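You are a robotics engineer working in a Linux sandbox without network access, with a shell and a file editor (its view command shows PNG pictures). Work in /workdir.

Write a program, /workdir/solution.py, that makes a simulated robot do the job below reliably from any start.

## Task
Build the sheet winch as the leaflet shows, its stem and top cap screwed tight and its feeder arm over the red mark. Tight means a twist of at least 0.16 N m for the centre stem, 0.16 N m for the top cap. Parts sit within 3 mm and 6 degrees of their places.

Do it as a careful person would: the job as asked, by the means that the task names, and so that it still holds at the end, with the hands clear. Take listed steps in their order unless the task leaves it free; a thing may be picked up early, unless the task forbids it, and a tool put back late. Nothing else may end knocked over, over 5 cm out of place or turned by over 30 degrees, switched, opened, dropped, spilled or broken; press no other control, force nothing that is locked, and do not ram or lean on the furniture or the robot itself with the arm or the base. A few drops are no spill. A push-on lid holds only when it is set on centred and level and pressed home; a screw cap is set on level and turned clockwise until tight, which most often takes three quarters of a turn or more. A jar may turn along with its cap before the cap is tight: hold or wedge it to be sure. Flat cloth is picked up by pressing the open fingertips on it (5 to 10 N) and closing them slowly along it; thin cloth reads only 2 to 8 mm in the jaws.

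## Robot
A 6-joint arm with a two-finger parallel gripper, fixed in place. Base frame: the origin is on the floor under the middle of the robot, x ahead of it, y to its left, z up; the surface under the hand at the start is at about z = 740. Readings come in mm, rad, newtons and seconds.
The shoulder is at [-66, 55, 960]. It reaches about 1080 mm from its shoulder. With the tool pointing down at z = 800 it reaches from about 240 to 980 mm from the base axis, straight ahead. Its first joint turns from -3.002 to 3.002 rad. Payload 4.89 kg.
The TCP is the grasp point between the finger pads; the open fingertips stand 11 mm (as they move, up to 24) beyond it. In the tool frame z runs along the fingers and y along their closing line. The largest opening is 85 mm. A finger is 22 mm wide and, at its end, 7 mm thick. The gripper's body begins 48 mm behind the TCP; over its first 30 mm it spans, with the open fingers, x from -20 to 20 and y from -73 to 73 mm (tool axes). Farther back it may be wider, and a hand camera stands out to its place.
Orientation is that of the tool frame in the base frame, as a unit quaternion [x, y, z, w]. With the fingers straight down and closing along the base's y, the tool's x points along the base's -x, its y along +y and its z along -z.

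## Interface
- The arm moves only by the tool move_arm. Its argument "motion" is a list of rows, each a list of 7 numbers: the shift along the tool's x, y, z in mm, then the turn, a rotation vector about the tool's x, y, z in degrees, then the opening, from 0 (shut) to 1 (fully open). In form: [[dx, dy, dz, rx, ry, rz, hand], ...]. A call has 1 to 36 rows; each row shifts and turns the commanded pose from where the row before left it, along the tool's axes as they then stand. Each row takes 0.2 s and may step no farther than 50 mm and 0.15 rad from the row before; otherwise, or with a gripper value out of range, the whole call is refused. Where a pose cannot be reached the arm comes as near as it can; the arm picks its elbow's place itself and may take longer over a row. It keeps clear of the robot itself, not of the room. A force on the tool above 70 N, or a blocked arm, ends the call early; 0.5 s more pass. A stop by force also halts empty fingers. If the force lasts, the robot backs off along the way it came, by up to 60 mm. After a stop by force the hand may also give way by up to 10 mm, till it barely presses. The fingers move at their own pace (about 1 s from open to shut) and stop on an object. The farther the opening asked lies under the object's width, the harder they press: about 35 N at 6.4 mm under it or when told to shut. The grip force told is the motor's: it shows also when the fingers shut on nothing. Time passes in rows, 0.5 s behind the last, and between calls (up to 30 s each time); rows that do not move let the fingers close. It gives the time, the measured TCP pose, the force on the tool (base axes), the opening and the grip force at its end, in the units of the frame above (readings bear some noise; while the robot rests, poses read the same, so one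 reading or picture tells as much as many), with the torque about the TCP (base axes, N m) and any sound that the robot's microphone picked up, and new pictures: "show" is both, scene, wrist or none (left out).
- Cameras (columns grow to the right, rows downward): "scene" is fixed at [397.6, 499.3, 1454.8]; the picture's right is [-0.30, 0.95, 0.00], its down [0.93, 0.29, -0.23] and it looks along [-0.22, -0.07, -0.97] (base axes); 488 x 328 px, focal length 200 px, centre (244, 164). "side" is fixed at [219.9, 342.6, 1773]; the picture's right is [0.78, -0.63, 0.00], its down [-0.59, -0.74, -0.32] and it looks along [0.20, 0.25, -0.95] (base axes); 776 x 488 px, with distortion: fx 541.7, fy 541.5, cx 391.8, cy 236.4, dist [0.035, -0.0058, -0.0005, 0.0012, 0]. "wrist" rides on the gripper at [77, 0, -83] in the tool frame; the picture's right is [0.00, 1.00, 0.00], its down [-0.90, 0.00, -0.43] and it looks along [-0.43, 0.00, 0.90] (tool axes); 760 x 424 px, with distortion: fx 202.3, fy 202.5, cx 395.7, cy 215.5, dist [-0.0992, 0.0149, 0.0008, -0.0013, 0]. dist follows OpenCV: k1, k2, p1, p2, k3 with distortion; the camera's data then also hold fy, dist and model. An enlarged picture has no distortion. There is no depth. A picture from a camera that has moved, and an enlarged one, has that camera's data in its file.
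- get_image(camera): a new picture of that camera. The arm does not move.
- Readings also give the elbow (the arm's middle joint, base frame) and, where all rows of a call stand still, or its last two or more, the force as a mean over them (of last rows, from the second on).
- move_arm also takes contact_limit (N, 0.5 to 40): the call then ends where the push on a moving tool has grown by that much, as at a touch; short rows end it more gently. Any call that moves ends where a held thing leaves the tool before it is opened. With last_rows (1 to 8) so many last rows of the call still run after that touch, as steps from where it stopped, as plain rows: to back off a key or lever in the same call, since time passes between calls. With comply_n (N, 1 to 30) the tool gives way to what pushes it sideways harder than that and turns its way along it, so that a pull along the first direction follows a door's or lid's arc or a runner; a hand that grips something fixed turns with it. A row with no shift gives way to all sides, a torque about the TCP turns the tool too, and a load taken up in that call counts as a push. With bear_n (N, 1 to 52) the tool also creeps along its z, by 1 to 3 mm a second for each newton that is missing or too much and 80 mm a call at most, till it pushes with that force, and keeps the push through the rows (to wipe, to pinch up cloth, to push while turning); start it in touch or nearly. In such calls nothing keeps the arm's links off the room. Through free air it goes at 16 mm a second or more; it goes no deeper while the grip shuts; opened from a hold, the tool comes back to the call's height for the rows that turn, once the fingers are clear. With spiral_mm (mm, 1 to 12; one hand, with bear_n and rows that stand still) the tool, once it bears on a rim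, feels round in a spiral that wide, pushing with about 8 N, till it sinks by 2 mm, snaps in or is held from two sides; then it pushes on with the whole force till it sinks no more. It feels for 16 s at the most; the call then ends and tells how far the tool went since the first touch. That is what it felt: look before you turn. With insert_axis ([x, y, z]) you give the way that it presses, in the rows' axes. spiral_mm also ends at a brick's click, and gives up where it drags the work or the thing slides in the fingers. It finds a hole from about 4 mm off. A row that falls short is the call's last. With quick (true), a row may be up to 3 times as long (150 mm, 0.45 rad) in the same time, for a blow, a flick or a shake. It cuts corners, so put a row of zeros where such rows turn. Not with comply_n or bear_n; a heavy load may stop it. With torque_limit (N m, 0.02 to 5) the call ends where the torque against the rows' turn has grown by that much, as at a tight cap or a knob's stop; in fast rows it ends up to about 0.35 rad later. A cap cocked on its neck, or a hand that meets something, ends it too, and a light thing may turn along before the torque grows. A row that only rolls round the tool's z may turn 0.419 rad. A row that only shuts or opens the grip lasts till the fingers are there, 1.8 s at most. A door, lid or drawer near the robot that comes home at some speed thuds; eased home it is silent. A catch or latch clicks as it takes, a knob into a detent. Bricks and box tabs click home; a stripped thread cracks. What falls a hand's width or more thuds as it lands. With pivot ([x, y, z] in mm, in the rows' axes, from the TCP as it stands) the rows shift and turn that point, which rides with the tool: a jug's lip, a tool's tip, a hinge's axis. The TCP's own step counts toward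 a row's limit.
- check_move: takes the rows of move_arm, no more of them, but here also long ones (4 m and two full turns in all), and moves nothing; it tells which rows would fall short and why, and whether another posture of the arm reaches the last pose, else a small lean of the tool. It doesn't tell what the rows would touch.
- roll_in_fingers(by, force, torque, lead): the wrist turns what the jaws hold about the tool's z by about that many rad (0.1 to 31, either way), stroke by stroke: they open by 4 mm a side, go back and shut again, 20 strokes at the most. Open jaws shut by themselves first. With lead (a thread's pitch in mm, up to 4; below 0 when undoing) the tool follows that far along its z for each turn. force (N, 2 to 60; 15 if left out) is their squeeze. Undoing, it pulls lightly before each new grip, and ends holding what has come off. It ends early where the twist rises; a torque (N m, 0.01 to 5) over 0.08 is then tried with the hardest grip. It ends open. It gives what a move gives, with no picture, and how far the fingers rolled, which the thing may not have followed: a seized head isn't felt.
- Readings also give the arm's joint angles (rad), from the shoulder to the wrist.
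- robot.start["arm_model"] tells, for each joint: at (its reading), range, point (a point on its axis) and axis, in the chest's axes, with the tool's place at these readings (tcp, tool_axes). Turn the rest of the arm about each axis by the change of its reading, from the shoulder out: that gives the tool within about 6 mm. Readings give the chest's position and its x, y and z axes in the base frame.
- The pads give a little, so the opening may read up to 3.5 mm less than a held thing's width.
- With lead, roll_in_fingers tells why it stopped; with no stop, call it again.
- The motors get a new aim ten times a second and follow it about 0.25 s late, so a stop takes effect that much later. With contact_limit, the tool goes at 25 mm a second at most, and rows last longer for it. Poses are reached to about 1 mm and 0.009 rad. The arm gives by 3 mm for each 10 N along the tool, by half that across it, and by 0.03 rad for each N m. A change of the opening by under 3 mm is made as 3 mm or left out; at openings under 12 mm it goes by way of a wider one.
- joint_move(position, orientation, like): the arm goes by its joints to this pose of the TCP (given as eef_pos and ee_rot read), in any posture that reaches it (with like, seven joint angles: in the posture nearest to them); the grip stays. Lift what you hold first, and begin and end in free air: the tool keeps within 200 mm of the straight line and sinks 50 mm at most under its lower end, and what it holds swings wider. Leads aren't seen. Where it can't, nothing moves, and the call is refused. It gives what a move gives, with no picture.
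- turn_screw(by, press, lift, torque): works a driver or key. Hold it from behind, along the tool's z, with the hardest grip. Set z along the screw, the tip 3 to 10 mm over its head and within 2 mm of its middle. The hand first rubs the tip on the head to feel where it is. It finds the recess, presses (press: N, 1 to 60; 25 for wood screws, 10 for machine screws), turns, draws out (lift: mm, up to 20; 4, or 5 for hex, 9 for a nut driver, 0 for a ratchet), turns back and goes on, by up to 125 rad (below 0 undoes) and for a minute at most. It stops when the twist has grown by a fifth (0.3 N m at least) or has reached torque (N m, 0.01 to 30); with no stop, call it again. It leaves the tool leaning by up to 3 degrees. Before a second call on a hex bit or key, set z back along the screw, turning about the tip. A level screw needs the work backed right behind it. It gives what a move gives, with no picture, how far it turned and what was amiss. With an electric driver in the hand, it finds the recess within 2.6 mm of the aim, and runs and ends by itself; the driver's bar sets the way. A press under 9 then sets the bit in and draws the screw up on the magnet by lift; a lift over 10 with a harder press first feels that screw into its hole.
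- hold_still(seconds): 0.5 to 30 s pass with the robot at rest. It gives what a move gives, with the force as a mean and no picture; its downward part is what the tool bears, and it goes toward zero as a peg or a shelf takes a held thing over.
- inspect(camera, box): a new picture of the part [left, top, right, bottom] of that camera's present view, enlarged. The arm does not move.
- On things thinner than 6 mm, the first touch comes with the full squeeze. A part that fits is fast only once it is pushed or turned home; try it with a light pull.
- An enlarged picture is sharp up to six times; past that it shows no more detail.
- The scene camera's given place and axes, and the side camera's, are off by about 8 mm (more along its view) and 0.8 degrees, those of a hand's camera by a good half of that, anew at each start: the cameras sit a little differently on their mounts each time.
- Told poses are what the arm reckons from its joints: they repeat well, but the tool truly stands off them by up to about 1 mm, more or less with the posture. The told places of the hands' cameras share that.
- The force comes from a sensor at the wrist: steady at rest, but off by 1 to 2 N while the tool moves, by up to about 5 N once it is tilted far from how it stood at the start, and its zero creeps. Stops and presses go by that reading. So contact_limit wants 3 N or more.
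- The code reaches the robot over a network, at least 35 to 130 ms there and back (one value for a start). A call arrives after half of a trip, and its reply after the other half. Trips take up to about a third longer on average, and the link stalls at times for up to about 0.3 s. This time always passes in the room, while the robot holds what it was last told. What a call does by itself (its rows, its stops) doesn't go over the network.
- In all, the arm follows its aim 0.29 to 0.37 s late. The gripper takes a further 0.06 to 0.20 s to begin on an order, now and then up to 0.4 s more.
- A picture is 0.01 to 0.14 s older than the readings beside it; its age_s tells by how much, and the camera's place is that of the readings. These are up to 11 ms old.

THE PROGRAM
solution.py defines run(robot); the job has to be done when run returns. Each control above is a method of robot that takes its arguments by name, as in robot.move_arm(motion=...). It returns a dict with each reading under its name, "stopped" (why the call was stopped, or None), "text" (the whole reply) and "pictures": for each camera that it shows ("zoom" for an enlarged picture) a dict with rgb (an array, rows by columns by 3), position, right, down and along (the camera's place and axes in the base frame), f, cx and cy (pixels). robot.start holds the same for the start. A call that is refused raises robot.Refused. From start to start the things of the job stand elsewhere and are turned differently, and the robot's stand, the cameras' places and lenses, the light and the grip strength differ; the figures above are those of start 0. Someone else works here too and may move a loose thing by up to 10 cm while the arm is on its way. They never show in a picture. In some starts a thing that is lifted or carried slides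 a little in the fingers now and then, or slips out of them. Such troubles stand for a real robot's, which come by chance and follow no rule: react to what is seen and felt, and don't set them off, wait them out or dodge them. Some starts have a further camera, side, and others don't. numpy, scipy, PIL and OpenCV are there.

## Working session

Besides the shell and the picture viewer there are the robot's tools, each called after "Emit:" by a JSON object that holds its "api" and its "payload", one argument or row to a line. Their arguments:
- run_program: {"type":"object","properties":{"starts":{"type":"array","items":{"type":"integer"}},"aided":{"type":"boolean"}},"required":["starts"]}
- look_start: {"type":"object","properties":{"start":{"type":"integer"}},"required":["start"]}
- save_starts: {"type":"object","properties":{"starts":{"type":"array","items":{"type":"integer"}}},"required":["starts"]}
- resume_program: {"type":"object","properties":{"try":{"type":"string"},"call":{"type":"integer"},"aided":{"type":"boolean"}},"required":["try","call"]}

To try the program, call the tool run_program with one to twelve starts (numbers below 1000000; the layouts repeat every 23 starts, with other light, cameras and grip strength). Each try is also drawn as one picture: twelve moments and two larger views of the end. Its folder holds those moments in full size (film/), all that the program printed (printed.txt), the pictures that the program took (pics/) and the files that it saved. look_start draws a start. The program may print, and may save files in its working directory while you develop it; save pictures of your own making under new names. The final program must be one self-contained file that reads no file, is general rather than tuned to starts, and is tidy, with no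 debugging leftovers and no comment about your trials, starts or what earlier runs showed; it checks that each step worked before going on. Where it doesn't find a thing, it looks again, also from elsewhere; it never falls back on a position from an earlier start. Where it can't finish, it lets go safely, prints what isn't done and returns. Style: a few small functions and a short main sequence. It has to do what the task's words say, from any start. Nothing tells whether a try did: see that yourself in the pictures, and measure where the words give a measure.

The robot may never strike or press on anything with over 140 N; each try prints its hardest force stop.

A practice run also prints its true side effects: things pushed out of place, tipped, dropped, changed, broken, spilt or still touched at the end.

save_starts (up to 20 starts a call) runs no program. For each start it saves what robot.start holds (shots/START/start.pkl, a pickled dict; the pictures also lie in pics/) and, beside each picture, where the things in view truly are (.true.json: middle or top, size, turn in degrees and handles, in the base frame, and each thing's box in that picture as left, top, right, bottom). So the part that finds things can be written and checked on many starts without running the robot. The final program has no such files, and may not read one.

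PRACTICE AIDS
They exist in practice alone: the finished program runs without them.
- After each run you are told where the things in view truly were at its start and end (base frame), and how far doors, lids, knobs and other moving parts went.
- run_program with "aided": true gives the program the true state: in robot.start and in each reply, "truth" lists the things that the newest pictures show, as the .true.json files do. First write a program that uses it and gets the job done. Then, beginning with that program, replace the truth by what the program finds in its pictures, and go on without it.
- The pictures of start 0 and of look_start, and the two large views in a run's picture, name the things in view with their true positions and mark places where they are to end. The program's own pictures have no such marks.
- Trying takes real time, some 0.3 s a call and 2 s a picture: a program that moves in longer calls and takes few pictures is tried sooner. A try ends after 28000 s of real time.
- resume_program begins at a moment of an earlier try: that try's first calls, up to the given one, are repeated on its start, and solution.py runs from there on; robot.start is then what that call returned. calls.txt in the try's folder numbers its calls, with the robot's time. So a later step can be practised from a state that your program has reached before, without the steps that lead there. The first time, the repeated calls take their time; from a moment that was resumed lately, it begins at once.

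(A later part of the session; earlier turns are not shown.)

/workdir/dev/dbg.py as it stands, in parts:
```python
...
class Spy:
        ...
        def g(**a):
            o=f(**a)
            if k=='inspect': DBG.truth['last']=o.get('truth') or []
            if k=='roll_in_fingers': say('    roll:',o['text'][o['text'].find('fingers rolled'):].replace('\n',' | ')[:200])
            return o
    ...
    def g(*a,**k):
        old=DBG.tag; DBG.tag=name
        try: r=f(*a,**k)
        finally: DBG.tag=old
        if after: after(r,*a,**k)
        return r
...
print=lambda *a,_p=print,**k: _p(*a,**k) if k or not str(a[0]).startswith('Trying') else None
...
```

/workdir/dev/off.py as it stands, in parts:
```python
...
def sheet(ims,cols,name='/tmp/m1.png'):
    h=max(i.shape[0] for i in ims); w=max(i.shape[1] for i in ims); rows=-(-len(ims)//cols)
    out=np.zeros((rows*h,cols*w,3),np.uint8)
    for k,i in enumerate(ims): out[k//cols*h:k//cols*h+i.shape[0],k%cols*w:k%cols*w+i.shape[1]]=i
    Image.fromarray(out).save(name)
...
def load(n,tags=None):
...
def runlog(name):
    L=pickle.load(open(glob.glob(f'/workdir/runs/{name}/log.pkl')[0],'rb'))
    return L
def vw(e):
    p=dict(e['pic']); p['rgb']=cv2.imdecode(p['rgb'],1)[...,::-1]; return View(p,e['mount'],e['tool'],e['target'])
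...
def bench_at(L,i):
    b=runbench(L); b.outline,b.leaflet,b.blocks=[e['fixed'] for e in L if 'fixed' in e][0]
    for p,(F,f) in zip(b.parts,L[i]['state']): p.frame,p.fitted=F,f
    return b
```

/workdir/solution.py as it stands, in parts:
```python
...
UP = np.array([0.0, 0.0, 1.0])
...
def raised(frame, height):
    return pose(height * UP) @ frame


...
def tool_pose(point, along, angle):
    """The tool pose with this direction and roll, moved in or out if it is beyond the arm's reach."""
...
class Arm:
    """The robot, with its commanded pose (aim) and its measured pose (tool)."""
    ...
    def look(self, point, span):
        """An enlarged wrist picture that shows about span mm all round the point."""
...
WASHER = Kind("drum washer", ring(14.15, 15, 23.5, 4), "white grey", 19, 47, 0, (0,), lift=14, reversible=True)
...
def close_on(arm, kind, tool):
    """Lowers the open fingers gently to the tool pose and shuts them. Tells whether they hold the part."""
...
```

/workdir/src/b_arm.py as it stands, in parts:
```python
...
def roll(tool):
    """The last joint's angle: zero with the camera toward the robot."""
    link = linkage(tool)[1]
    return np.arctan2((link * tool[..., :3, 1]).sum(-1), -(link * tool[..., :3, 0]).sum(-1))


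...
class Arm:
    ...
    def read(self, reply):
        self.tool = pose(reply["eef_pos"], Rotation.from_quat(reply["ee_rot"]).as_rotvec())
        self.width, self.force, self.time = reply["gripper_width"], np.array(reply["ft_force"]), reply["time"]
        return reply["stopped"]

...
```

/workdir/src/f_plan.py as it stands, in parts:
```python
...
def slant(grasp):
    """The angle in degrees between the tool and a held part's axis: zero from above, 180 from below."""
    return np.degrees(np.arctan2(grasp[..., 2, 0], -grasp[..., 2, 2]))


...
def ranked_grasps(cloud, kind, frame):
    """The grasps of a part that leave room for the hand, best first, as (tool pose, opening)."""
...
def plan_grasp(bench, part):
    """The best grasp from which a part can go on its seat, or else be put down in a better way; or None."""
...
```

```bash
cd /workdir; for s in 18 1 9 13 19 21 28; do echo "== $s"; grep -h "eased\|swing\|fingers rolled" runs/033_start$s/log.txt | cut -c14-170 | sed 's/the twist at the wrist rose to the//'; done; echo; grep -n -A45 "== 5 main" runs/033_start32/log.txt | cut -c1-200; grep -c TROUBLE runs/033_start32/log.txt
```

```text
== 18
   released z 797.9 tilt 0 F [-0.7  0.1 -0.5]
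   released z 790.0 tilt 0 F [-0.5 -0.3  0.8]
   released z 791.4 tilt 0 F [-0.4 -0.4  0.6]
   released z 788.5 tilt 0 F [-1.  -0.4  0.6]
   released z 773.6 tilt 96 F [-0.7 -1.3 -0.3]
   released z 843.7 tilt 0 F [-0.3  0.4  1.7]
     roll: fingers rolled: 18.326 | strokes: 7
     roll: fingers rolled: 0.14 | strokes: 2 | stopped:  torque asked for
   released z 915.0 tilt 0 F [-0.1 -0.3 -0.2]
   released z 857.9 tilt 0 F [-0.8 -0.4  0.9]
   released z 858.3 tilt 0 F [-0.1  0.5  1.4]
   released z 859.4 tilt 0 F [-1.  -0.2  0.3]
   released z 859.2 tilt 0 F [-0.7  0.2  0.1]
   released z 877.2 tilt 0 F [-0.3  0.1  0.9]
   released z 868.1 tilt 0 F [-0.1  0.   1.2]
   released z 880.6 tilt 0 F [-0.4  0.4  0.2]
   released z 883.3 tilt 0 F [ 0.2 -0.5  0.7]
   released z 898.4 tilt 0 F [0.  0.1 1.2]
   released z 913.8 tilt 0 F [0.6 0.  0. ]
     roll: fingers rolled: 18.326 | strokes: 7
     roll: fingers rolled: 0.14 | strokes: 2 | stopped:  torque asked for
   eased True [0.01, 0.135, 0.138, 0.168, 0.17, 0.18, 0.21, 0.22, 0.24, 0.237, 0.253, 0.263, 0.255, 0.26, 0.295]
   feeder swing -9.3 {'feeder': -55.0, 'centre': -179.0, 'top ca': 38.0}
   feeder swing -0.6 {'feeder': -45.0, 'centre': -179.0, 'top ca': 38.0}
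== 1
   released z 789.9 tilt 0 F [-0.5 -0.4  0. ]
   released z 789.8 tilt 0 F [-0.2 -0.8 -0.6]
   released z 789.1 tilt 0 F [-0.1 -0.3  0.3]
   released z 789.7 tilt 0 F [-0.3 -0.6  1. ]
   released z 829.1 tilt 0 F [-0.3 -0.2  3. ]
     roll: fingers rolled: 18.326 | strokes: 7
     roll: fingers rolled: 0.157 | strokes: 2 | stopped:  torque asked for
   released z 915.0 tilt 0 F [-0.6 -0.2  0.3]
   released z 858.9 tilt 0 F [-0.6 -0.1  1.2]
   released z 859.6 tilt 0 F [-0.8 -0.2  0.6]
   released z 765.2 tilt 0 F [-0.1 -1.1  0.7]
   released z 861.2 tilt 0 F [-0.6 -0.3  0.6]
   released z 860.7 tilt 0 F [-0.5 -1.   0.8]
   released z 877.3 tilt 0 F [ 0.1 -0.2  0.5]
   released z 867.6 tilt 0 F [ 0.1 -0.8  0.9]
   released z 881.3 tilt 0 F [-0.5 -0.2  0.9]
   released z 882.4 tilt 0 F [-0.3 -0.2  0.9]
   released z 899.5 tilt 0 F [-0.1 -0.1  0.7]
   released z 914.4 tilt 0 F [-0.6 -0.7  0.4]
     roll: fingers rolled: 18.326 | strokes: 7
     roll: fingers rolled: 0.157 | strokes: 2 | stopped:  torque asked for
   eased True [0.013, 0.155, 0.16, 0.062, 0.088, 0.098, 0.128, 0.152, 0.18, 0.163, 0.198, 0.21, 0.147, 0.195, 0.193, 0.23, 0.22, 0.213, 0.273, 0.258, 0.255, 
   feeder swing -15.3 {'feeder': -62.0, 'centre': -18.0, 'top ca': 48.0}
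   feeder swing -0.2 {'feeder': -46.0, 'centre': -18.0, 'top ca': 48.0}
== 9
   released z 789.9 tilt 0 F [ 0.6 -0.1  0.7]
   released z 789.3 tilt 0 F [ 0.3 -0.4  0.7]
   released z 788.7 tilt 0 F [0.  0.6 0.6]
   released z 788.8 tilt 0 F [ 0.5 -0.1  0.7]
   released z 842.4 tilt 0 F [0.  0.8 0.3]
     roll: fingers rolled: 18.326 | strokes: 7
     roll: fingers rolled: 0.14 | strokes: 2 | stopped:  torque asked for
   released z 914.4 tilt 0 F [1.  0.  0.5]
   released z 859.2 tilt 0 F [0.5 0.2 0.7]
   released z 858.2 tilt 0 F [ 0.5 -0.3  0.5]
   released z 860.9 tilt 0 F [1.1 0.3 0.9]
   released z 859.3 tilt 0 F [1.5 0.3 0.4]
   released z 875.7 tilt 0 F [ 0.6 -0.1  0.8]
   released z 867.7 tilt 0 F [0.9 0.4 1. ]
   released z 880.5 tilt 0 F [0.8 1.  0.3]
   released z 884.2 tilt 0 F [1.2 0.8 0.7]
   released z 900.2 tilt 0 F [0.3 1.1 1.2]
   released z 914.3 tilt 0 F [1.2 0.2 0.7]
     roll: fingers rolled: 18.326 | strokes: 7
     roll: fingers rolled: 0.14 | strokes: 2 | stopped:  torque asked for
   eased True [-0.015, 0.112, 0.13, 0.138, 0.133, 0.135, 0.135, 0.143, 0.138, 0.158, 0.11, 0.158, 0.142, 0.23, 0.118, 0.135, 0.188, 0.2, 0.24, 0.25, 0.21, 0.
   feeder swing -20.6 {'feeder': -110.0, 'centre': -160.0, 'top ca': 62.0}
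   feeder swing 1.4 {'feeder': -89.0, 'centre': -160.0, 'top ca': 62.0}
== 13
   released z 790.1 tilt 0 F [-0.4 -0.5 -0.7]
   released z 790.6 tilt 0 F [0.1 0.  0.2]
   released z 788.4 tilt 0 F [-0.3 -0.4 -0.5]
   released z 788.2 tilt 0 F [-0.4 -0.6  0. ]
   released z 844.2 tilt 0 F [ 1.4 -1.2 -0.7]
     roll: fingers rolled: 18.326 | strokes: 7
     roll: fingers rolled: 0.332 | strokes: 2 | stopped:  torque asked for
   released z 909.3 tilt 0 F [ 0.4 -1.5 -1.5]
   released z 860.9 tilt 0 F [ 0.5 -0.5 -0.4]
   released z 860.0 tilt 0 F [ 0.7 -0.1 -0.8]
   released z 859.0 tilt 0 F [ 0.2 -0.4 -1. ]
   released z 858.9 tilt 0 F [-0.5 -0.5 -0.7]
   released z 875.7 tilt 0 F [-0.2 -0.7 -0.5]
   released z 867.7 tilt 0 F [ 0.4 -0.4 -0.9]
   released z 880.7 tilt 0 F [ 0.5 -0.2 -0.9]
   released z 883.6 tilt 0 F [ 0.3  0.2 -0.8]
   released z 898.8 tilt 0 F [ 0.4 -0.7 -0.2]
   released z 914.0 tilt 0 F [-0.3 -0.4 -0.5]
     roll: fingers rolled: 18.326 | strokes: 7
     roll: fingers rolled: 0.017 | strokes: 2 | stopped:  torque asked for
   eased True [0.0, 0.125, 0.135, 0.17, 0.173, 0.2, 0.23]
   feeder swing -0.2 {'feeder': -90.0, 'centre': -75.0, 'top ca': -145.0}
== 19
   released z 790.2 tilt 0 F [ 0.3 -0.1 -0.2]
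   released z 789.6 tilt 0 F [ 0.2 -0.1  0.3]
   released z 788.8 tilt 0 F [ 0.4  0.2 -0.1]
   released z 788.1 tilt 0 F [0.6 0.1 0.2]
   released z 843.4 tilt 0 F [ 4.6  0.5 -1. ]
     roll: fingers rolled: 18.326 | strokes: 7
     roll: fingers rolled: 0.297 | strokes: 2 | stopped:  torque asked for
   released z 913.9 tilt 0 F [-0.4  0.2 -0.3]
   released z 858.8 tilt 0 F [-0.1  0.   0.2]
   released z 859.1 tilt 0 F [-0.2  0.  -0.2]
   released z 859.5 tilt 0 F [-0.4  0.   0.3]
   released z 861.5 tilt 0 F [-0.4 -0.2  0.1]
   released z 874.8 tilt 0 F [0.1 0.1 0.3]
   released z 867.3 tilt 0 F [ 0.2 -0.3  0. ]
   released z 881.1 tilt 0 F [-0.2  0.   0.1]
   released z 882.7 tilt 0 F [-0.5 -0.4  0.3]
   released z 896.9 tilt 0 F [ 0.1 -0.1 -0.6]
   released z 913.9 tilt 0 F [-0.2 -0.4  0.4]
     roll: fingers rolled: 15.184 | strokes: 6
     roll: fingers rolled: 3.159 | strokes: 4 | stopped:  torque asked for
   eased True [-0.007, 0.138, 0.14, 0.168, 0.183, 0.198]
   feeder swing 0.6 {'feeder': -45.0, 'centre': -85.0, 'top ca': 155.0}
== 21
   released z 792.0 tilt 0 F [ 0.2 -0.4  0.3]
   released z 791.0 tilt 0 F [-0.3 -0.3  0. ]
   released z 788.8 tilt 0 F [-0.1 -0.3  0. ]
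   released z 788.9 tilt 0 F [ 0.3 -0.6  0.4]
   released z 773.4 tilt 96 F [ 0.2 -0.3  0.8]
   released z 843.2 tilt 0 F [-0.8  0.2  0. ]
     roll: fingers rolled: 18.326 | strokes: 7
     roll: fingers rolled: 0.332 | strokes: 2 | stopped:  torque asked for
   released z 913.6 tilt 0 F [-0.4 -1.   1. ]
   released z 860.2 tilt 0 F [-0.9 -1.3  0.9]
   released z 857.8 tilt 0 F [-0.1 -0.4  0.7]
   released z 859.5 tilt 0 F [-0.4 -0.8  0.8]
   released z 860.7 tilt 0 F [-0.6 -0.9  0.6]
   released z 875.3 tilt 0 F [-0.5 -0.9  0.6]
   released z 866.4 tilt 0 F [-0.4 -0.7  0. ]
   released z 881.0 tilt 0 F [-0.2 -1.1  1. ]
   released z 883.1 tilt 0 F [-0.3 -0.9  0.4]
   released z 899.2 tilt 0 F [ 0.1 -0.7  0.6]
   released z 913.7 tilt 0 F [-0.4 -0.9  0.6]
     roll: fingers rolled: 18.326 | strokes: 7
     roll: fingers rolled: 0.017 | strokes: 2 | stopped:  torque asked for
   eased True [0.01, 0.155, 0.178, 0.188, 0.212]
   feeder swing -0.1 {'feeder': -45.0, 'centre': 178.0, 'top ca': -27.0}
== 28
   released z 790.7 tilt 0 F [-0.4  0.2  0.2]
   released z 790.2 tilt 0 F [0.6 0.6 0.3]
   released z 788.2 tilt 0 F [ 0.4 -0.3  0. ]
   released z 790.3 tilt 0 F [ 0.5 -2.7  0. ]
   released z 842.9 tilt 0 F [ 1.4 -2.8  0. ]
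     roll: fingers rolled: 18.326 | strokes: 7
     roll: fingers rolled: 12.566 | strokes: 5
     roll: fingers rolled: 0.279 | strokes: 2 | stopped:  torque asked for
   released z 916.3 tilt 0 F [-0.7 -1.   0.5]
   released z 858.0 tilt 0 F [-0.3 -1.5  0.4]
   released z 861.6 tilt 0 F [-0.1 -0.7  0.2]
   released z 859.3 tilt 0 F [-0.3 -0.6  0.4]
   released z 859.2 tilt 0 F [-0.2 -0.8  1.1]
   released z 875.7 tilt 0 F [-0.3 -1.2  1.1]
   released z 867.8 tilt 0 F [-0.4 -1.1  1.1]
   released z 880.8 tilt 0 F [-0.1 -1.3  0.9]
   released z 883.4 tilt 0 F [-0.5 -0.7  0.5]
   released z 899.7 tilt 0 F [-1.1 -1.4  0.5]
   released z 913.3 tilt 0 F [-0.4 -1.4  0.8]
     roll: fingers rolled: 15.184 | strokes: 6
     roll: fingers rolled: 3.159 | strokes: 4 | stopped:  torque asked for
   eased True [0.017, 0.21, 0.23]
   feeder swing 1.5 {'feeder': -43.0, 'centre': 143.0, 'top ca': -40.0}

44:[  440   780] == 5 main shaft
45-[  449   792]   ident main shaft exp [715. 366. 744.] 1.22 tilt 2 true-est [-0.7 -0.3 -0.7] tilt 0 yaw -82.0 z [744.0, 871.0] (0s)
46-[  468   823]   picked slant -0.0 tool -1.5 open 36.8 w 22.1 roll -0.0 grasp [  0.8  -0.2 140.8] score 0.41 true-est [-0.9 -0.4 -0.8] tilt 0 yaw -82.0 z [744.0, 871.0]
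47-[  472   831]   in hand: moved [34.7  0.1 -2. ] slant -16.8 share 0.31/0.35 true-est [16.1  1.4  0.2] tilt 2 yaw -96.0 z [907.0, 1035.0]
48-[  489   856]     stop: stopped in row 36: touch F [ 1.1 -0.3 -2.9] z 938.7 w 22.1 
49-[  493   865]   in hand: moved [-37.6   0.1   3.6] slant 1.3 share 0.22/0.41 true-est [14.8  0.4  8.4] tilt 33 yaw -96.0 z [923.0, 1043.0]
50-[  510   892]     stop: stopped in row 35: touch F [ 0.4  0.5 -2.8] z 937.3 w 22.1 
51-[  514   900]   in hand: moved [-39.1  -0.   -7.4] slant 19.8 share 0.23/0.62 true-est [13.6  0.5  6.8] tilt 33 yaw -97.0 z [921.0, 1042.0]
52-[  528   923]     stop: stopped in row 35: touch F [ 0.5  1.  -2.3] z 937.0 w 22.1 
53-[  532   932]   in hand: moved [-46.1   0.  -27.7] slant 45.0 share 0.41/0.87 true-est [6.4 0.5 5.4] tilt 32 yaw -96.0 z [920.0, 1041.0]
54-[  543   948]     stop: stopped in row 5: touch F [-2.1  1.8  1.4] z 1023.8 w 22.1 
55-[  546   956]   in hand: moved [5.9 0.1 6.3] slant 41.1 share 0.81/0.85 true-est [11.6  0.7  2.9] tilt 7 yaw -98.0 z [908.0, 1037.0]
56-[  556   972]     stop: stopped in row 34: touch F [-0.2  1.2 -2.1] z 937.0 w 22.1 
57-[  560   980]   in hand: moved [-31.1  -0.3 -44.5] slant 66.7 share 0.42/0.64 true-est [ 4.5 -0.4  2.5] tilt 29 yaw -97.0 z [920.0, 1043.0]
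58-[  560   980] !! TROUBLE the main shaft has to be taken another way
59-[  560   983]   in hand: moved [ 0.6 -0.2 -0. ] slant 66.5 share 0.66/0.67 true-est [ 4.7 -0.3  2. ] tilt 29 yaw -97.0 z [920.0, 1043.0]
60-[  569   996]     stop: stopped in row 10: touch F [ 0.6 -0.7  0.3] z 769.1 w 22.1 
61-[  570   998]   released z 769.1 tilt 89 F [ 0.9 -0.1 -0.3]
62-[  570   998]   laid down
63-[  579  1020]   ident main shaft exp [419. 439. 740.] 0.81 tilt 87 true-est [ 0.9  1.3 -1.4] tilt 89 yaw -91.0 z [733.0, 767.0] (8s)
64-[  604  1051]   picked slant -44.9 tool 42.4 open 31 w 16.8 roll -2.38 grasp [-13.6  -0.6  92.9] score 0.55 true-est [ 0.6  1.1 -1.8] tilt 89 yaw -91.0 z [733.0, 767.0]
65-[  609  1067]   in hand: moved [-2.1 -1.1  1.9] slant -43.5 share 0.67/0.67 true-est [ 0.2  1.3 -0.9] tilt 1 yaw 169.0 z [907.0, 1034.0]
66-[  621  1090]     stop: stopped in row 28: touch F [ 0.4  0.  -4.6] z 912.8 w 16.8 
67-[  625  1099]   in hand: moved [-1.9  0.2  2.2] slant -41.6 share 0.68/0.69 true-est [ 0.1  0.5 -0.8] tilt 1 yaw 169.0 z [906.0, 1033.0]
68-[  634  1114]     stop: stopped in row 27: touch F [ 2.  -1.1 -4.3] z 912.8 w 16.8 
69-[  638  1125]   in hand: moved [-0.7  0.2  0.6] slant -40.8 share 0.69/0.69 true-est [ 0.1  0.6 -0.6] tilt 1 yaw 170.0 z [906.0, 1034.0]
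70-[  651  1150]     stop: stopped in row 28: touch F [-0.2  0.  -5.6] z 911.4 w 16.8 
71-[  656  1160]   in hand: moved [-1.8  0.5  1.3] slant -39.4 share 0.65/0.65 true-est [-0.3  0.3 -0.4] tilt 1 yaw 170.0 z [906.0, 1033.0]
72-[  663  1174]     stop: stopped in row 23: touch F [ 0.1 -0.6 -5.8] z 927.3 w 16.8 
73-[  666  1184]   in hand: moved [-0.5 -0.1  0.6] slant -39.1 share 0.66/0.66 true-est [-0.3  1.  -0.2] tilt 2 yaw 169.0 z [907.0, 1035.0]
74-[  676  1205]     stop: stopped in row 28: touch F [ 2.4 -0.5 -4.3] z 911.7 w 16.8 
75-[  680  1217]   in hand: moved [-1.2 -0.5  1.4] slant -37.9 share 0.73/0.73 true-est [ 0.2  0.3 -0.7] tilt 1 yaw 169.0 z [907.0, 1034.0]
76-[  690  1236]     stop: stopped in row 29: touch F [ 0.8 -0.4 -4.3] z 912.0 w 16.8 
77-[  694  1247]   in hand: moved [ 0.4  0.5 -0.5] slant -37.4 share 0.66/0.66 true-est [-0.4  1.9 -0. ] tilt 1 yaw 169.0 z [907.0, 1034.0]
78-[  702  1262]     stop: stopped in row 20: touch F [ 0.1 -0.1 -5.5] z 937.3 w 16.8 
79-[  706  1273]   in hand: moved [ 1.9 -0.4 -1.8] slant -39.3 share 0.55/0.60 true-est [-1.   2.3 -1. ] tilt 1 yaw 169.0 z [907.0, 1034.0]
80-[  716  1292]     stop: stopped in row 29: touch F [ 1.2 -0.4 -3.9] z 911.1 w 16.8 
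81-[  718  1299] !! TROUBLE the main shaft would not go on
82-[  718  1302]   in hand: moved [-0.2  0.2  0.3] slant -38.9 share 0.67/0.67 true-est [-0.4  1.9 -0.7] tilt 0 yaw 169.0 z [907.0, 1034.0]
83-[  728  1321]     stop: stopped in row 8: touch F [-2.1  2.   0.7] z 765.5 w 16.8 
84-[  730  1323]   released z 765.6 tilt 89 F [-2.1  1.7  0.4]
85-[  730  1323]   laid down
86-[  740  1338]   ident main shaft exp [419. 439. 740.] 0.89 tilt 89 true-est [ 0.4  1.5 -0.7] tilt 89 yaw 89.0 z [733.0, 766.0] (0s)
87-[  756  1361]   picked slant -45.1 tool 44.3 open 31 w 16.8 roll 0.37 grasp [-15.1   0.4  93.6] score 0.50 true-est [-0.2  1.  -0.4] tilt 89 yaw 89.0 z [733.0, 766.0]
88-[  762  1374]   in hand: moved [-3.1 -0.2  2.3] slant -43.3 share 0.65/0.65 true-est [-0.   0.2 -0.3] tilt 0 yaw 35.0 z [908.0, 1035.0]
89-[  771  1392]     stop: stopped in row 29: touch F [1.  0.  0.2] z 910.6 w 16.8 
11
```

View /workdir/runs/033_start21/film.png

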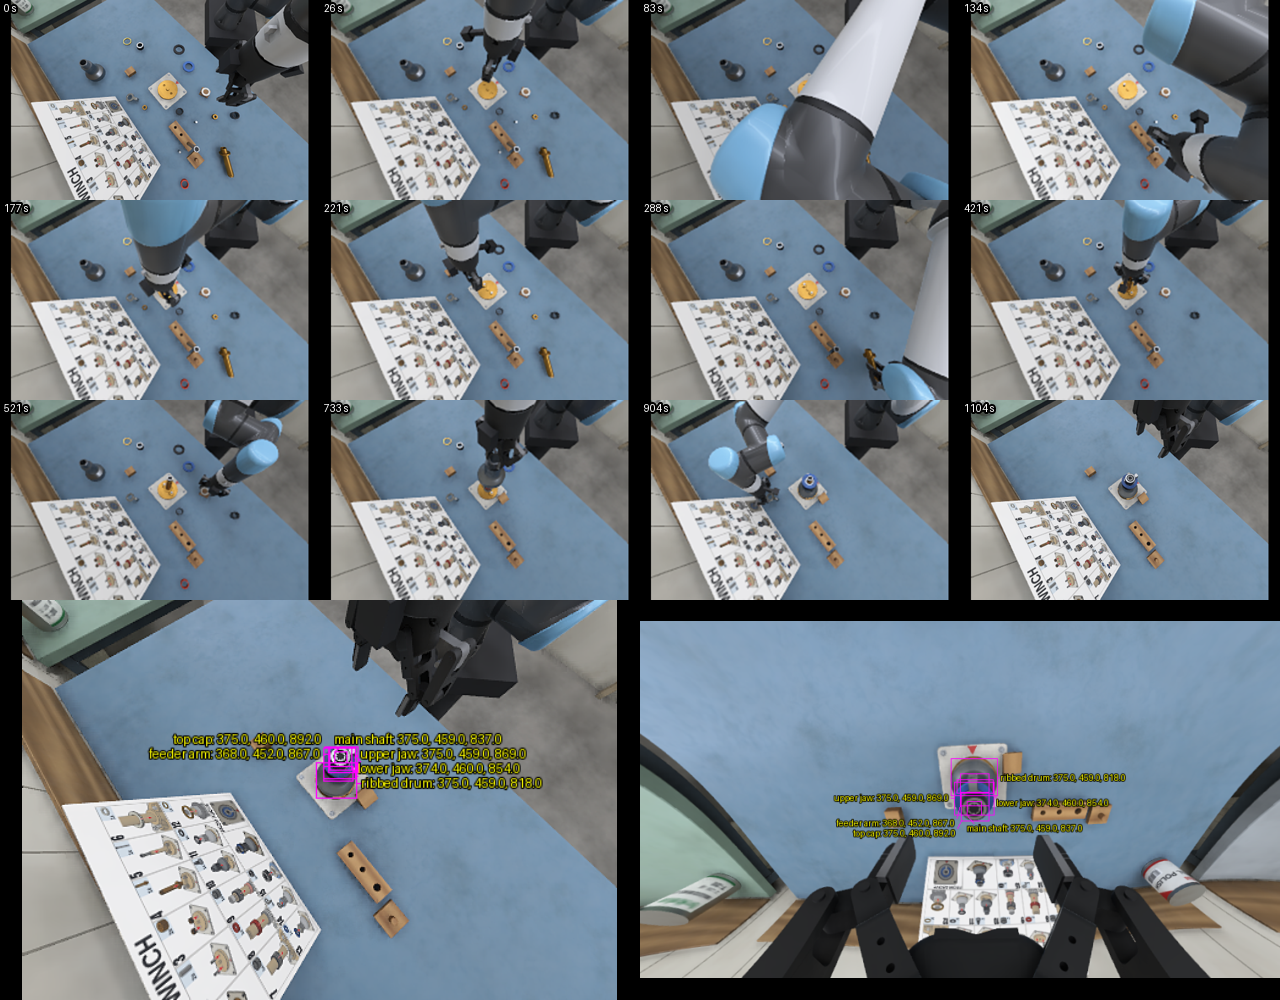

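```bash
cd /workdir; grep -A9 "== 6 drum washer" runs/033_start21/log.txt | cut -c1-210; grep -h -A3 "== 6 drum washer" runs/033_start*/log.txt | grep picked | cut -c14-170; python - <<'EOF'
import json,glob
for n in range(3):
  for f in glob.glob(f'/workdir/shots/{n}/pics/*scene.true.json'):
    for t in json.load(open(f))['things']:
        if 'rest' in t['name'] or 'washer' in t['name'] or 'stand' in t['name'] or 'peg' in t['name']: print(t)
EOF
cat dev/show.py | head -30
```

```text
[  500   860] == 6 drum washer
[  507   870]   ident drum washer exp [165. 449. 754.] 1.18 tilt 0 true-est [ 0.3  0.8 -0.2] tilt 0 yaw -21.0 z [754.0, 758.0] (0s)
[  525   893]   picked slant 0.0 tool 0.4 open 61 w 50.4 roll -0.01 grasp [ 0.7 -0.7 16.8] score 0.85 true-est [-0.2  0.3 -0.1] tilt 0 yaw -21.0 z [754.0, 758.0]
[  528   902]     stop:  F [ 0.2 -0.8  0.4] z 938.3 w 46.8 ['heard: thud']
[  528   904]   in hand: moved [ 0.  -1.1  0.7] slant -1.0 share 0.42/0.47 true-est [ 1.2  0.9 -1.8] tilt 1 yaw -41.0 z [919.0, 924.0]
[  536   917]   released z 860.2 tilt 0 F [-0.9 -1.3  0.9]
[  543   926]   ident drum washer exp [374. 459. 788.] 1.09 tilt 0 true-est [ 0.1  0.9 -0.8] tilt 0 yaw -40.0 z [788.0, 792.0] (0s)
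[  543   926] == 7 bearing
[  551   937]   ident bearing exp [302. 570. 740.] 1.16 tilt 2 true-est [ 0.2  1.7 -0.7] tilt 0 yaw -136.0 z [740.0, 760.0] (0s)
[  570   965]   picked slant -0.1 tool 1.8 open 51.7 w 37.6 roll -0.07 grasp [ 0.5  0.2 27.9] score 0.80 true-est [ 0.5  1.  -0.2] tilt 0 yaw -136.0 z [740.0, 760.0]
   picked slant -0.1 tool 0.4 open 61 w 46.9 roll -0.0 grasp [ 0.3 -0.5 22. ] score 0.86 true-est [-1.4 -0.9 -0. ] tilt 0 yaw -37.0 z [754.0, 758.0]
   picked slant 0.1 tool 0.2 open 61 w 46.4 roll 0.05 grasp [ 0.7 -0.3 21.4] score 0.80 true-est [-0.9  0.9 -0.1] tilt 0 yaw -92.0 z [754.0, 758.0]
   picked slant -0.1 tool 0.5 open 61 w 46.3 roll 0.09 grasp [-0.3 -0.4 21.3] score 0.85 true-est [-0.2 -1.  -0. ] tilt 0 yaw -37.0 z [754.0, 758.0]
   picked slant -0.2 tool 0.2 open 61 w 46.6 roll -0.07 grasp [-0.2 -0.6 22. ] score 0.82 true-est [-1.6 -0.5 -0. ] tilt 0 yaw -38.0 z [754.0, 758.0]
   picked slant 0.0 tool 0.4 open 61 w 50.4 roll -0.01 grasp [ 0.7 -0.7 16.8] score 0.85 true-est [-0.2  0.3 -0.1] tilt 0 yaw -21.0 z [754.0, 758.0]
   picked slant 0.0 tool 0.4 open 61 w 46.4 roll -0.08 grasp [-0.3 -0.2 21.8] score 0.84 true-est [-0.6 -0.5 -0.1] tilt 0 yaw -42.0 z [754.0, 758.0]
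   picked slant -0.1 tool 0.5 open 61 w 46.8 roll 0.07 grasp [-0.2  0.2 21.7] score 0.86 true-est [ 0.7  0.5 -0.1] tilt 0 yaw -71.0 z [754.0, 758.0]
{'name': 'drum washer', 'centre': [243.0, 729.0, 756.0], 'size': [47.0, 47.0, 4.0], 'yaw': -36.0, 'tilt': 0, 'foot_top_z': [754.0, 758.0], 'box': [315, 184, 329, 197]}
{'name': 'drum washer', 'centre': [341.0, 545.0, 756.0], 'size': [47.0, 47.0, 4.0], 'yaw': -37.0, 'tilt': 0, 'foot_top_z': [754.0, 758.0]}
{'name': 'drum washer', 'centre': [339.0, 633.0, 756.0], 'size': [47.0, 47.0, 4.0], 'yaw': -40.0, 'tilt': 0, 'foot_top_z': [754.0, 758.0], 'box': [260, 195, 274, 208]}
# show.py run t0 t1 [tag] [cols] [scale]
exec(open('dev/off.py').read())
L=runlog(sys.argv[1]); t0,t1=map(float,sys.argv[2:4]); tag=sys.argv[4] if len(sys.argv)>4 else ''
cols=int(sys.argv[5]) if len(sys.argv)>5 else 2; sc=float(sys.argv[6]) if len(sys.argv)>6 else 1
ims=[label(cv2.resize(overlay(vw(e),[(BY[k],F) for k,F in e.get('items',[])]),None,fx=sc,fy=sc,interpolation=cv2.INTER_AREA),f"{i} {e['tag']} {e['t']:.0f}") for i,e in enumerate(L) if t0<=e['t']<=t1 and tag in e['tag']]
sheet(ims,cols); print(len(ims))
```

```bash
cd /workdir; awk '$2>=500 && $2<=530' runs/033_start21/calls.txt | tr '\n' ';'; cat > dev/t41.py <<'EOF'
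exec(open('dev/off.py').read())
L=runlog('033_start21')
for i,e in enumerate(L):
    if 500<e['t']<530: print(i,e['tag'],e['t'],e['tool'][:3,3])
i=[i for i,e in enumerate(L) if e['t']>505 and e['tag']=='pick'][0]
b=bench_at(L,i); p=b.parts[6]; print(p.frame)
cloud=b.cloud(but=p); g=ranked_grasps(cloud,p.kind,p.frame)
for t,o in g[:6]: print(t[:3,3],o,slant(t),roll(t))
t,o=plan_grasp(b,p); print('plan',t[:3,3],o)
sheet([vw(L[i]).rgb.astype(np.uint8),vw(L[i+1]).rgb.astype(np.uint8)],2)
EOF
OMP_NUM_THREADS=1 python dev/t41.py
```

```text
224 502.5 s move_arm;225 502.6 s inspect;226 504.6 s move_arm;227 504.7 s inspect;228 507.0 s move_arm;229 507.0 s inspect;230 512.0 s move_arm;231 512.0 s inspect;232 513.1 s move_arm;233 514.2 s move_arm;234 515.2 s move_arm;235 517.5 s move_arm;236 518.9 s move_arm;237 521.0 s move_arm;238 522.0 s move_arm;239 523.4 s move_arm;240 524.8 s move_arm;241 528.3 s move_arm;242 528.3 s inspect;243 529.7 s move_arm;78 locate 502.5 [204.5 516.4 948.5]
79 seek 504.6 [204.5 516.4 948.5]
80 seek 507.0 [140.7 406.4 949. ]
81 pick 512.0 [166.6 449.5 814.3]
82 regard 528.3 [374.5 457.  938.3]
[[  1.    -0.01   0.   165.74]
 [  0.01   1.     0.01 449.24]
 [ -0.    -0.01   1.   754.18]
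 [  0.     0.     0.     1.  ]]
[165.83 449.37 775.83] 61 0.4261943468262749 -0.013039530114661262
[165.83 449.37 775.83] 61 0.42533894491993324 0.16149339508477148
[165.83 449.37 775.83] 61 0.414100507941236 -0.18757245531409422
[165.83 449.37 775.83] 61 0.41156028478213985 0.33602632028420454
[165.83 449.37 775.83] 61 0.3894247789107585 -0.36210538051352725
[165.83 449.37 775.83] 61 0.38527689496071704 0.5105592454836376
plan [165.83 449.37 775.83] 61
```

```bash
cd /workdir; cat > dev/e22.py <<'EOF'

_read=Arm.read
def _r(self,reply):
    s=_read(self,reply); print(reply['time'],reply['eef_pos'],reply['gripper_width'],reply['ft_force'],s); return s
Arm.read=_r
def run(robot):
    st=dict(robot.start); st['pictures']=robot.get_image(camera='wrist')['pictures']; robot.start=st
    arm=Arm(robot); arm.opening=61
    tool=tool_pose([165.83,449.37,775.83],-UP,-0.013); arm.aim=raised(tool,40)
    print(close_on(arm,WASHER,tool))
    v=arm.look([166,449,754],60)
EOF
cat src/[a-y]_*.py dev/e22.py > solution.py
```

```text
(no output)
```

Emit:
{"api": "resume_program", "payload": {
  "try": "033_start21",
  "call": 231
}}

```text
start 21: the program ran to its end; ended at 519 s after 7 calls; force stops 0; side effects: sheet washer is still touched; picture: runs/034_start21/film.png
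truly, at the start (base frame, mm): gear pin middle [218.0, 618.0, 754.0], turned 104.0 degrees; winch gear middle [488.0, 569.0, 747.0], turned -115.0 degrees; gear pin middle [292.0, 764.0, 754.0], turned 83.0 degrees; winch gear middle [116.0, 581.0, 747.0], turned -69.0 degrees; main shaft middle [251.0, 725.0, 807.0], turned -46.0 degrees; drum washer middle [166.0, 450.0, 756.0], turned -21.0 degrees; roller bearing middle [302.0, 572.0, 750.0], turned -136.0 degrees; roller bearing middle [13.0, 563.0, 750.0], turned 105.0 degrees; bearing spacer middle [259.0, 899.0, 746.0], turned -124.0 degrees; ribbed drum middle [798.0, 396.0, 795.0], turned 44.0 degrees; lower jaw middle [326.0, 186.0, 744.0], turned 16.0 degrees; stripper ring middle [656.0, 159.0, 743.0], turned -78.0 degrees; upper jaw middle [262.0, 300.0, 745.0], turned -102.0 degrees; feeder arm middle [561.0, 524.0, 744.0], turned -101.0 degrees; centre stem middle [70.0, 785.0, 760.0], turned -174.0 degrees; top cap middle [567.0, 192.0, 749.0], turned -70.0 degrees
truly, at the end (base frame, mm): gear pin middle [354.0, 481.0, 766.0], turned 0.0 degrees; winch gear middle [395.0, 439.0, 769.0], turned -175.0 degrees; gear pin middle [396.0, 438.0, 767.0], turned 52.0 degrees; winch gear middle [354.0, 480.0, 769.0], turned -160.0 degrees; main shaft middle [375.0, 459.0, 837.0], turned -76.0 degrees; drum washer middle [166.0, 450.0, 756.0], turned -21.0 degrees; roller bearing middle [302.0, 572.0, 750.0], turned -136.0 degrees; roller bearing middle [13.0, 563.0, 750.0], turned 105.0 degrees; bearing spacer middle [259.0, 899.0, 746.0], turned -124.0 degrees; ribbed drum middle [798.0, 396.0, 795.0], turned 44.0 degrees; lower jaw middle [326.0, 186.0, 744.0], turned 16.0 degrees; stripper ring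 middle [656.0, 159.0, 743.0], turned -78.0 degrees; upper jaw middle [262.0, 300.0, 745.0], turned -102.0 degrees; feeder arm middle [561.0, 524.0, 744.0], turned -101.0 degrees; centre stem middle [375.0, 460.0, 825.0], turned 178.0 degrees; top cap middle [567.0, 192.0, 749.0], turned -70.0 degrees
512.0 [166.5, 449.5, 814.2] 60.8 [0.2, -0.6, 0.9] None
513.2 [166.5, 449.4, 814.3] 60.8 [0.1, -0.8, 0.7] None
514.2 [166.6, 449.2, 815.4] 60.8 [0.2, -0.7, 0.9] None
515.2 [165.6, 449.2, 815.3] 60.8 [0.0, -0.9, 0.8] None
517.5 [165.6, 449.6, 776.3] 60.8 [-0.2, -0.4, 1.1] None
518.7 [165.7, 449.6, 776.5] 46.4 [-0.4, -1.1, 1.8] None
True
```

```bash
cd /workdir; cat > solution.py <<'EOF'
def run(robot):
    print(robot.start['text'][:330].replace('\n',' | '))
    robot.inspect(camera='wrist', box=[290,200,500,330])
EOF
```

```text
(no output)
```

Emit:
{"api": "resume_program", "payload": {
  "try": "033_start21",
  "call": 236
}}

```text
start 21: the program ran to its end; ended at 519 s after 1 calls; force stops 0; side effects: sheet washer is still touched; picture: runs/035_start21/film.png
truly, at the start (base frame, mm): gear pin middle [218.0, 618.0, 754.0], turned 104.0 degrees; winch gear middle [488.0, 569.0, 747.0], turned -115.0 degrees; gear pin middle [292.0, 764.0, 754.0], turned 83.0 degrees; winch gear middle [116.0, 581.0, 747.0], turned -69.0 degrees; main shaft middle [251.0, 725.0, 807.0], turned -46.0 degrees; drum washer middle [166.0, 450.0, 756.0], turned -21.0 degrees; roller bearing middle [302.0, 572.0, 750.0], turned -136.0 degrees; roller bearing middle [13.0, 563.0, 750.0], turned 105.0 degrees; bearing spacer middle [259.0, 899.0, 746.0], turned -124.0 degrees; ribbed drum middle [798.0, 396.0, 795.0], turned 44.0 degrees; lower jaw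 middle [326.0, 186.0, 744.0], turned 16.0 degrees; stripper ring middle [656.0, 159.0, 743.0], turned -78.0 degrees; upper jaw middle [262.0, 300.0, 745.0], turned -102.0 degrees; feeder arm middle [561.0, 524.0, 744.0], turned -101.0 degrees; centre stem middle [70.0, 785.0, 760.0], turned -174.0 degrees; top cap middle [567.0, 192.0, 749.0], turned -70.0 degrees
truly, at the end (base frame, mm): gear pin middle [354.0, 481.0, 766.0], turned 0.0 degrees; winch gear middle [395.0, 439.0, 769.0], turned -175.0 degrees; gear pin middle [396.0, 438.0, 767.0], turned 52.0 degrees; winch gear middle [354.0, 480.0, 769.0], turned -160.0 degrees; main shaft middle [375.0, 459.0, 837.0], turned -76.0 degrees; drum washer middle [171.0, 447.0, 756.0], turned -21.0 degrees; roller bearing middle [302.0, 572.0, 750.0], turned -136.0 degrees; roller bearing middle [13.0, 563.0, 750.0], turned 105.0 degrees; bearing spacer middle [259.0, 899.0, 746.0], turned -124.0 degrees; ribbed drum middle [798.0, 396.0, 795.0], turned 44.0 degrees; lower jaw middle [326.0, 186.0, 744.0], turned 16.0 degrees; stripper ring middle [656.0, 159.0, 743.0], turned -78.0 degrees; upper jaw middle [262.0, 300.0, 745.0], turned -102.0 degrees; feeder arm middle [561.0, 524.0, 744.0], turned -101.0 degrees; centre stem middle [375.0, 460.0, 825.0], turned 178.0 degrees; top cap middle [567.0, 192.0, 749.0], turned -70.0 degrees
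time: 518.9 | eef_pos: [166.7, 449.7, 780.0] | ee_rot: [-0.505, 0.863, -0.004, 0.0] | ft_force: [-1.0, -1.2, 10.0] | mean force: [-0.86, -1.18, 6.93] | wrist_torque: [0.0, -0.13, -0.02] | gripper_width: 35.2 | grip_force: 1.3 | joint angles: [1.047, 0.347, 0.0, 2.26, 2.602, 1.578, -0.012] | elbow: [126.1, 129.1, 1360.0] | joints allow a turn about
```

```bash
cd /workdir; cat > dev/e22.py <<'EOF'

_read=Arm.read
def _r(self,reply):
    s=_read(self,reply); print(reply['time'],reply['eef_pos'],reply['gripper_width'],reply['ft_force'],s,reply['text'][reply['text'].find('elbow'):][:260].replace('\n',' | ')); return s
Arm.read=_r
def run(robot):
    st=dict(robot.start); st['pictures']=robot.get_image(camera='wrist')['pictures']; robot.start=st
    arm=Arm(robot); arm.opening=61
    tool=tool_pose([165.83,449.37,775.83],-UP,-0.013); arm.aim=raised(tool,40)
    arm.settle=lambda *a:None
    print(close_on(arm,WASHER,tool))
EOF
cat src/[a-y]_*.py dev/e22.py > solution.py
```

```text
(no output)
```

Emit:
{"api": "resume_program", "payload": {
  "try": "033_start21",
  "call": 234
}}

```text
start 21: the program ran to its end; ended at 519 s after 3 calls; force stops 0; side effects: sheet washer is still touched; picture: runs/036_start21/film.png
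truly, at the start (base frame, mm): gear pin middle [218.0, 618.0, 754.0], turned 104.0 degrees; winch gear middle [488.0, 569.0, 747.0], turned -115.0 degrees; gear pin middle [292.0, 764.0, 754.0], turned 83.0 degrees; winch gear middle [116.0, 581.0, 747.0], turned -69.0 degrees; main shaft middle [251.0, 725.0, 807.0], turned -46.0 degrees; drum washer middle [166.0, 450.0, 756.0], turned -21.0 degrees; roller bearing middle [302.0, 572.0, 750.0], turned -136.0 degrees; roller bearing middle [13.0, 563.0, 750.0], turned 105.0 degrees; bearing spacer middle [259.0, 899.0, 746.0], turned -124.0 degrees; ribbed drum middle [798.0, 396.0, 795.0], turned 44.0 degrees; lower jaw middle [326.0, 186.0, 744.0], turned 16.0 degrees; stripper ring middle [656.0, 159.0, 743.0], turned -78.0 degrees; upper jaw middle [262.0, 300.0, 745.0], turned -102.0 degrees; feeder arm middle [561.0, 524.0, 744.0], turned -101.0 degrees; centre stem middle [70.0, 785.0, 760.0], turned -174.0 degrees; top cap middle [567.0, 192.0, 749.0], turned -70.0 degrees
truly, at the end (base frame, mm): gear pin middle [354.0, 481.0, 766.0], turned 0.0 degrees; winch gear middle [395.0, 439.0, 769.0], turned -175.0 degrees; gear pin middle [396.0, 438.0, 767.0], turned 52.0 degrees; winch gear middle [354.0, 480.0, 769.0], turned -160.0 degrees; main shaft middle [375.0, 459.0, 837.0], turned -76.0 degrees; drum washer middle [167.0, 450.0, 756.0], turned -22.0 degrees; roller bearing middle [302.0, 572.0, 750.0], turned -136.0 degrees; roller bearing middle [13.0, 563.0, 750.0], turned 105.0 degrees; bearing spacer middle [259.0, 899.0, 746.0], turned -124.0 degrees; ribbed drum middle [798.0, 396.0, 795.0], turned 44.0 degrees; lower jaw middle [326.0, 186.0, 744.0], turned 16.0 degrees; stripper ring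 middle [656.0, 159.0, 743.0], turned -78.0 degrees; upper jaw middle [262.0, 300.0, 745.0], turned -102.0 degrees; feeder arm middle [561.0, 524.0, 744.0], turned -101.0 degrees; centre stem middle [375.0, 460.0, 825.0], turned 178.0 degrees; top cap middle [567.0, 192.0, 749.0], turned -70.0 degrees
515.2 [166.5, 449.4, 815.2] 60.8 [0.1, -0.7, 0.9] None elbow: [107.9, 97.0, 1371.0] | joints allow a turn about the tool's z of: [2.967, -2.967] | chest position: [-0.0, -0.1, 960.0] | chest axes: [[1.0, 0.0, 0.0], [0.0, 1.0, 0.0], [0.0, 0.0, 1.0]]
517.6 [166.6, 449.4, 776.3] 60.8 [-0.4, -1.0, 0.9] None elbow: [128.1, 130.8, 1358.1] | joints allow a turn about the tool's z of: [2.967, -2.967] | chest position: [-0.0, -0.1, 960.0] | chest axes: [[1.0, 0.0, 0.0], [0.0, 1.0, 0.0], [0.0, 0.0, 1.0]]
519.0 [166.6, 449.4, 776.5] 46.4 [-0.4, -0.9, 1.4] None elbow: [128.1, 130.9, 1359.0] | joints allow a turn about the tool's z of: [2.967, -2.967] | chest position: [-0.0, -0.1, 960.0] | chest axes: [[1.0, 0.0, 0.0], [0.0, 1.0, 0.0], [0.0, 0.0, 1.0]]
True
```

```bash
cd /workdir; OMP_NUM_THREADS=1 python dev/show.py 033_start32 460 495 "" 2 0.9; grep -A12 "== 5 main" runs/023_start32/log.txt | cut -c1-170; grep -h -A4 "== 5 main" runs/0{23,33}_start*/log.txt | grep "in hand" | cut -c14-150
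```

```text
3
[  555  1022] == 5 main shaft
[  564  1034]   ident main shaft exp [715. 366. 744.] 1.17 tilt 2 true-est [-0.8 -0.3 -0.7] tilt 0 yaw -82.0 z [744.0, 871.0] (0s)
[  585  1067]   picked slant -0.1 tool -1.6 open 36.8 w 22.1 roll -0.02 grasp [  0.2  -0.3 140.6] score 0.44 true-est [-0.7 -0.6 -0.8] tilt 0 yaw -82.0 z [744.0, 871.0]
[  589  1075]   in hand: moved [-4.1 -0.2 -0.4] slant 1.4 share 0.42/0.49 true-est [-2.3 -0.3 -0.3] tilt 2 yaw -97.0 z [907.0, 1034.0]
[  592  1081]     stop: stopped in row 4: touch F [ 0.2  0.3 -2.7] z 1029.0 w 22.1 
[  596  1088]   in hand: moved [ 7.5 -0.3  0.8] slant -2.5 share 0.83/0.90 true-est [-0.4  1.1  0.5] tilt 4 yaw -97.0 z [905.0, 1034.0]
[  611  1110]   released z 915.0 tilt 0 F [ 0.2  0.  -0.7]
[  619  1121]   ident main shaft exp [589. 109. 775.] 0.81 tilt 1 true-est [ 1.8  1.  -1.9] tilt 0 yaw -97.0 z [774.0, 901.0] (0s)
[  619  1121] == 6 drum washer
[  627  1131]   ident drum washer exp [533. 260. 754.] 1.23 tilt 1 true-est [ 1.2  1.2 -0.2] tilt 0 yaw -71.0 z [754.0, 758.0] (0s)
[  640  1149]     stop: stopped in row 1: the held thing left the tool; the commanded pose is now the measured one F [ 0.   0.5 -0.3] z 780.2 w 35.3 
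[  646  1155] !! TROUBLE the fingers did not get hold of the drum washer
[  654  1165]   ident drum washer exp [534. 261. 754.] 1.22 tilt 1 true-est [ 1.1  1.4 -0.2] tilt 0 yaw -71.0 z [754.0, 758.0] (0s)
   in hand: moved [0.3 0.2 0.2] slant -20.2 share 0.78/0.78 true-est [-0.7  0.3  0.6] tilt 0 yaw -50.0 z [907.0, 1034.0]
   in hand: moved [-0.6 -0.5  0.1] slant -0.0 share 0.86/0.86 true-est [ 0.1 -0.2 -0.3] tilt 1 yaw -97.0 z [908.0, 1035.0]
   in hand: moved [ 1.2  0.1 -0.4] slant -10.7 share 0.86/0.86 true-est [ 0.2 -0.6 -0.2] tilt 1 yaw -75.0 z [906.0, 1034.0]
   in hand: moved [ 1.4 -0.3 -1. ] slant -0.3 share 0.95/0.95 true-est [ 0.2 -1.2 -0.7] tilt 1 yaw -64.0 z [907.0, 1034.0]
   in hand: moved [-0.3  0.3 -0.9] slant 0.2 share 0.80/0.80 true-est [-0.7  0.6 -0.4] tilt 1 yaw -73.0 z [908.0, 1036.0]
   in hand: moved [-0.3  0.7 -0.2] slant -0.1 share 0.92/0.92 true-est [-0.5 -0.1  0.1] tilt 0 yaw -64.0 z [908.0, 1035.0]
   in hand: moved [-0.6 -0.   0. ] slant 0.2 share 0.86/0.86 true-est [ 1.1  0.2 -0.6] tilt 0 yaw -59.0 z [907.0, 1034.0]
   in hand: moved [ 0.1 -0.2 -0.3] slant -0.1 share 0.90/0.90 true-est [-1.   0.8 -0.4] tilt 0 yaw -67.0 z [907.0, 1034.0]
   in hand: moved [-4.1 -0.2 -0.4] slant 1.4 share 0.42/0.49 true-est [-2.3 -0.3 -0.3] tilt 2 yaw -97.0 z [907.0, 1034.0]
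   in hand: moved [-0.4  0.7  0.1] slant -0.2 share 0.88/0.88 true-est [-0.2 -0.8  0.1] tilt 0 yaw -61.0 z [907.0, 1034.0]
   in hand: moved [-0.   0.6 -0.5] slant -0.0 share 0.74/0.74 true-est [-0.7  0.8 -0.5] tilt 1 yaw -61.0 z [907.0, 1035.0]
   in hand: moved [ 0.1  0.8 -0.4] slant -0.0 share 0.77/0.77 true-est [-1.  -1.2 -0.5] tilt 1 yaw -85.0 z [907.0, 1034.0]
   in hand: moved [ 1.   0.4 -0.3] slant -0.5 share 0.86/0.86 true-est [-0.1 -0.6 -0.4] tilt 1 yaw -59.0 z [907.0, 1034.0]
   in hand: moved [ 6.7 -0.2 -0.9] slant -3.1 share 0.33/0.59 true-est [ 1.1  2.7 -1.3] tilt 0 yaw -56.0 z [908.0, 1035.0]
   in hand: moved [-0.2 -0.2  0.1] slant -0.2 share 0.91/0.91 true-est [-0.4 -0.2  0.3] tilt 0 yaw -76.0 z [907.0, 1034.0]
   in hand: moved [ 8.4 -0.  -0.9] slant -14.6 share 0.33/0.59 true-est [1.2 3.2 0.6] tilt 0 yaw -64.0 z [907.0, 1034.0]
   in hand: moved [34.7  0.1 -2. ] slant -16.8 share 0.31/0.35 true-est [16.1  1.4  0.2] tilt 2 yaw -96.0 z [907.0, 1035.0]
   in hand: moved [ 0.6 -0.3  0. ] slant -0.6 share 0.88/0.88 true-est [0.6 0.  0.2] tilt 1 yaw -97.0 z [907.0, 1034.0]
```

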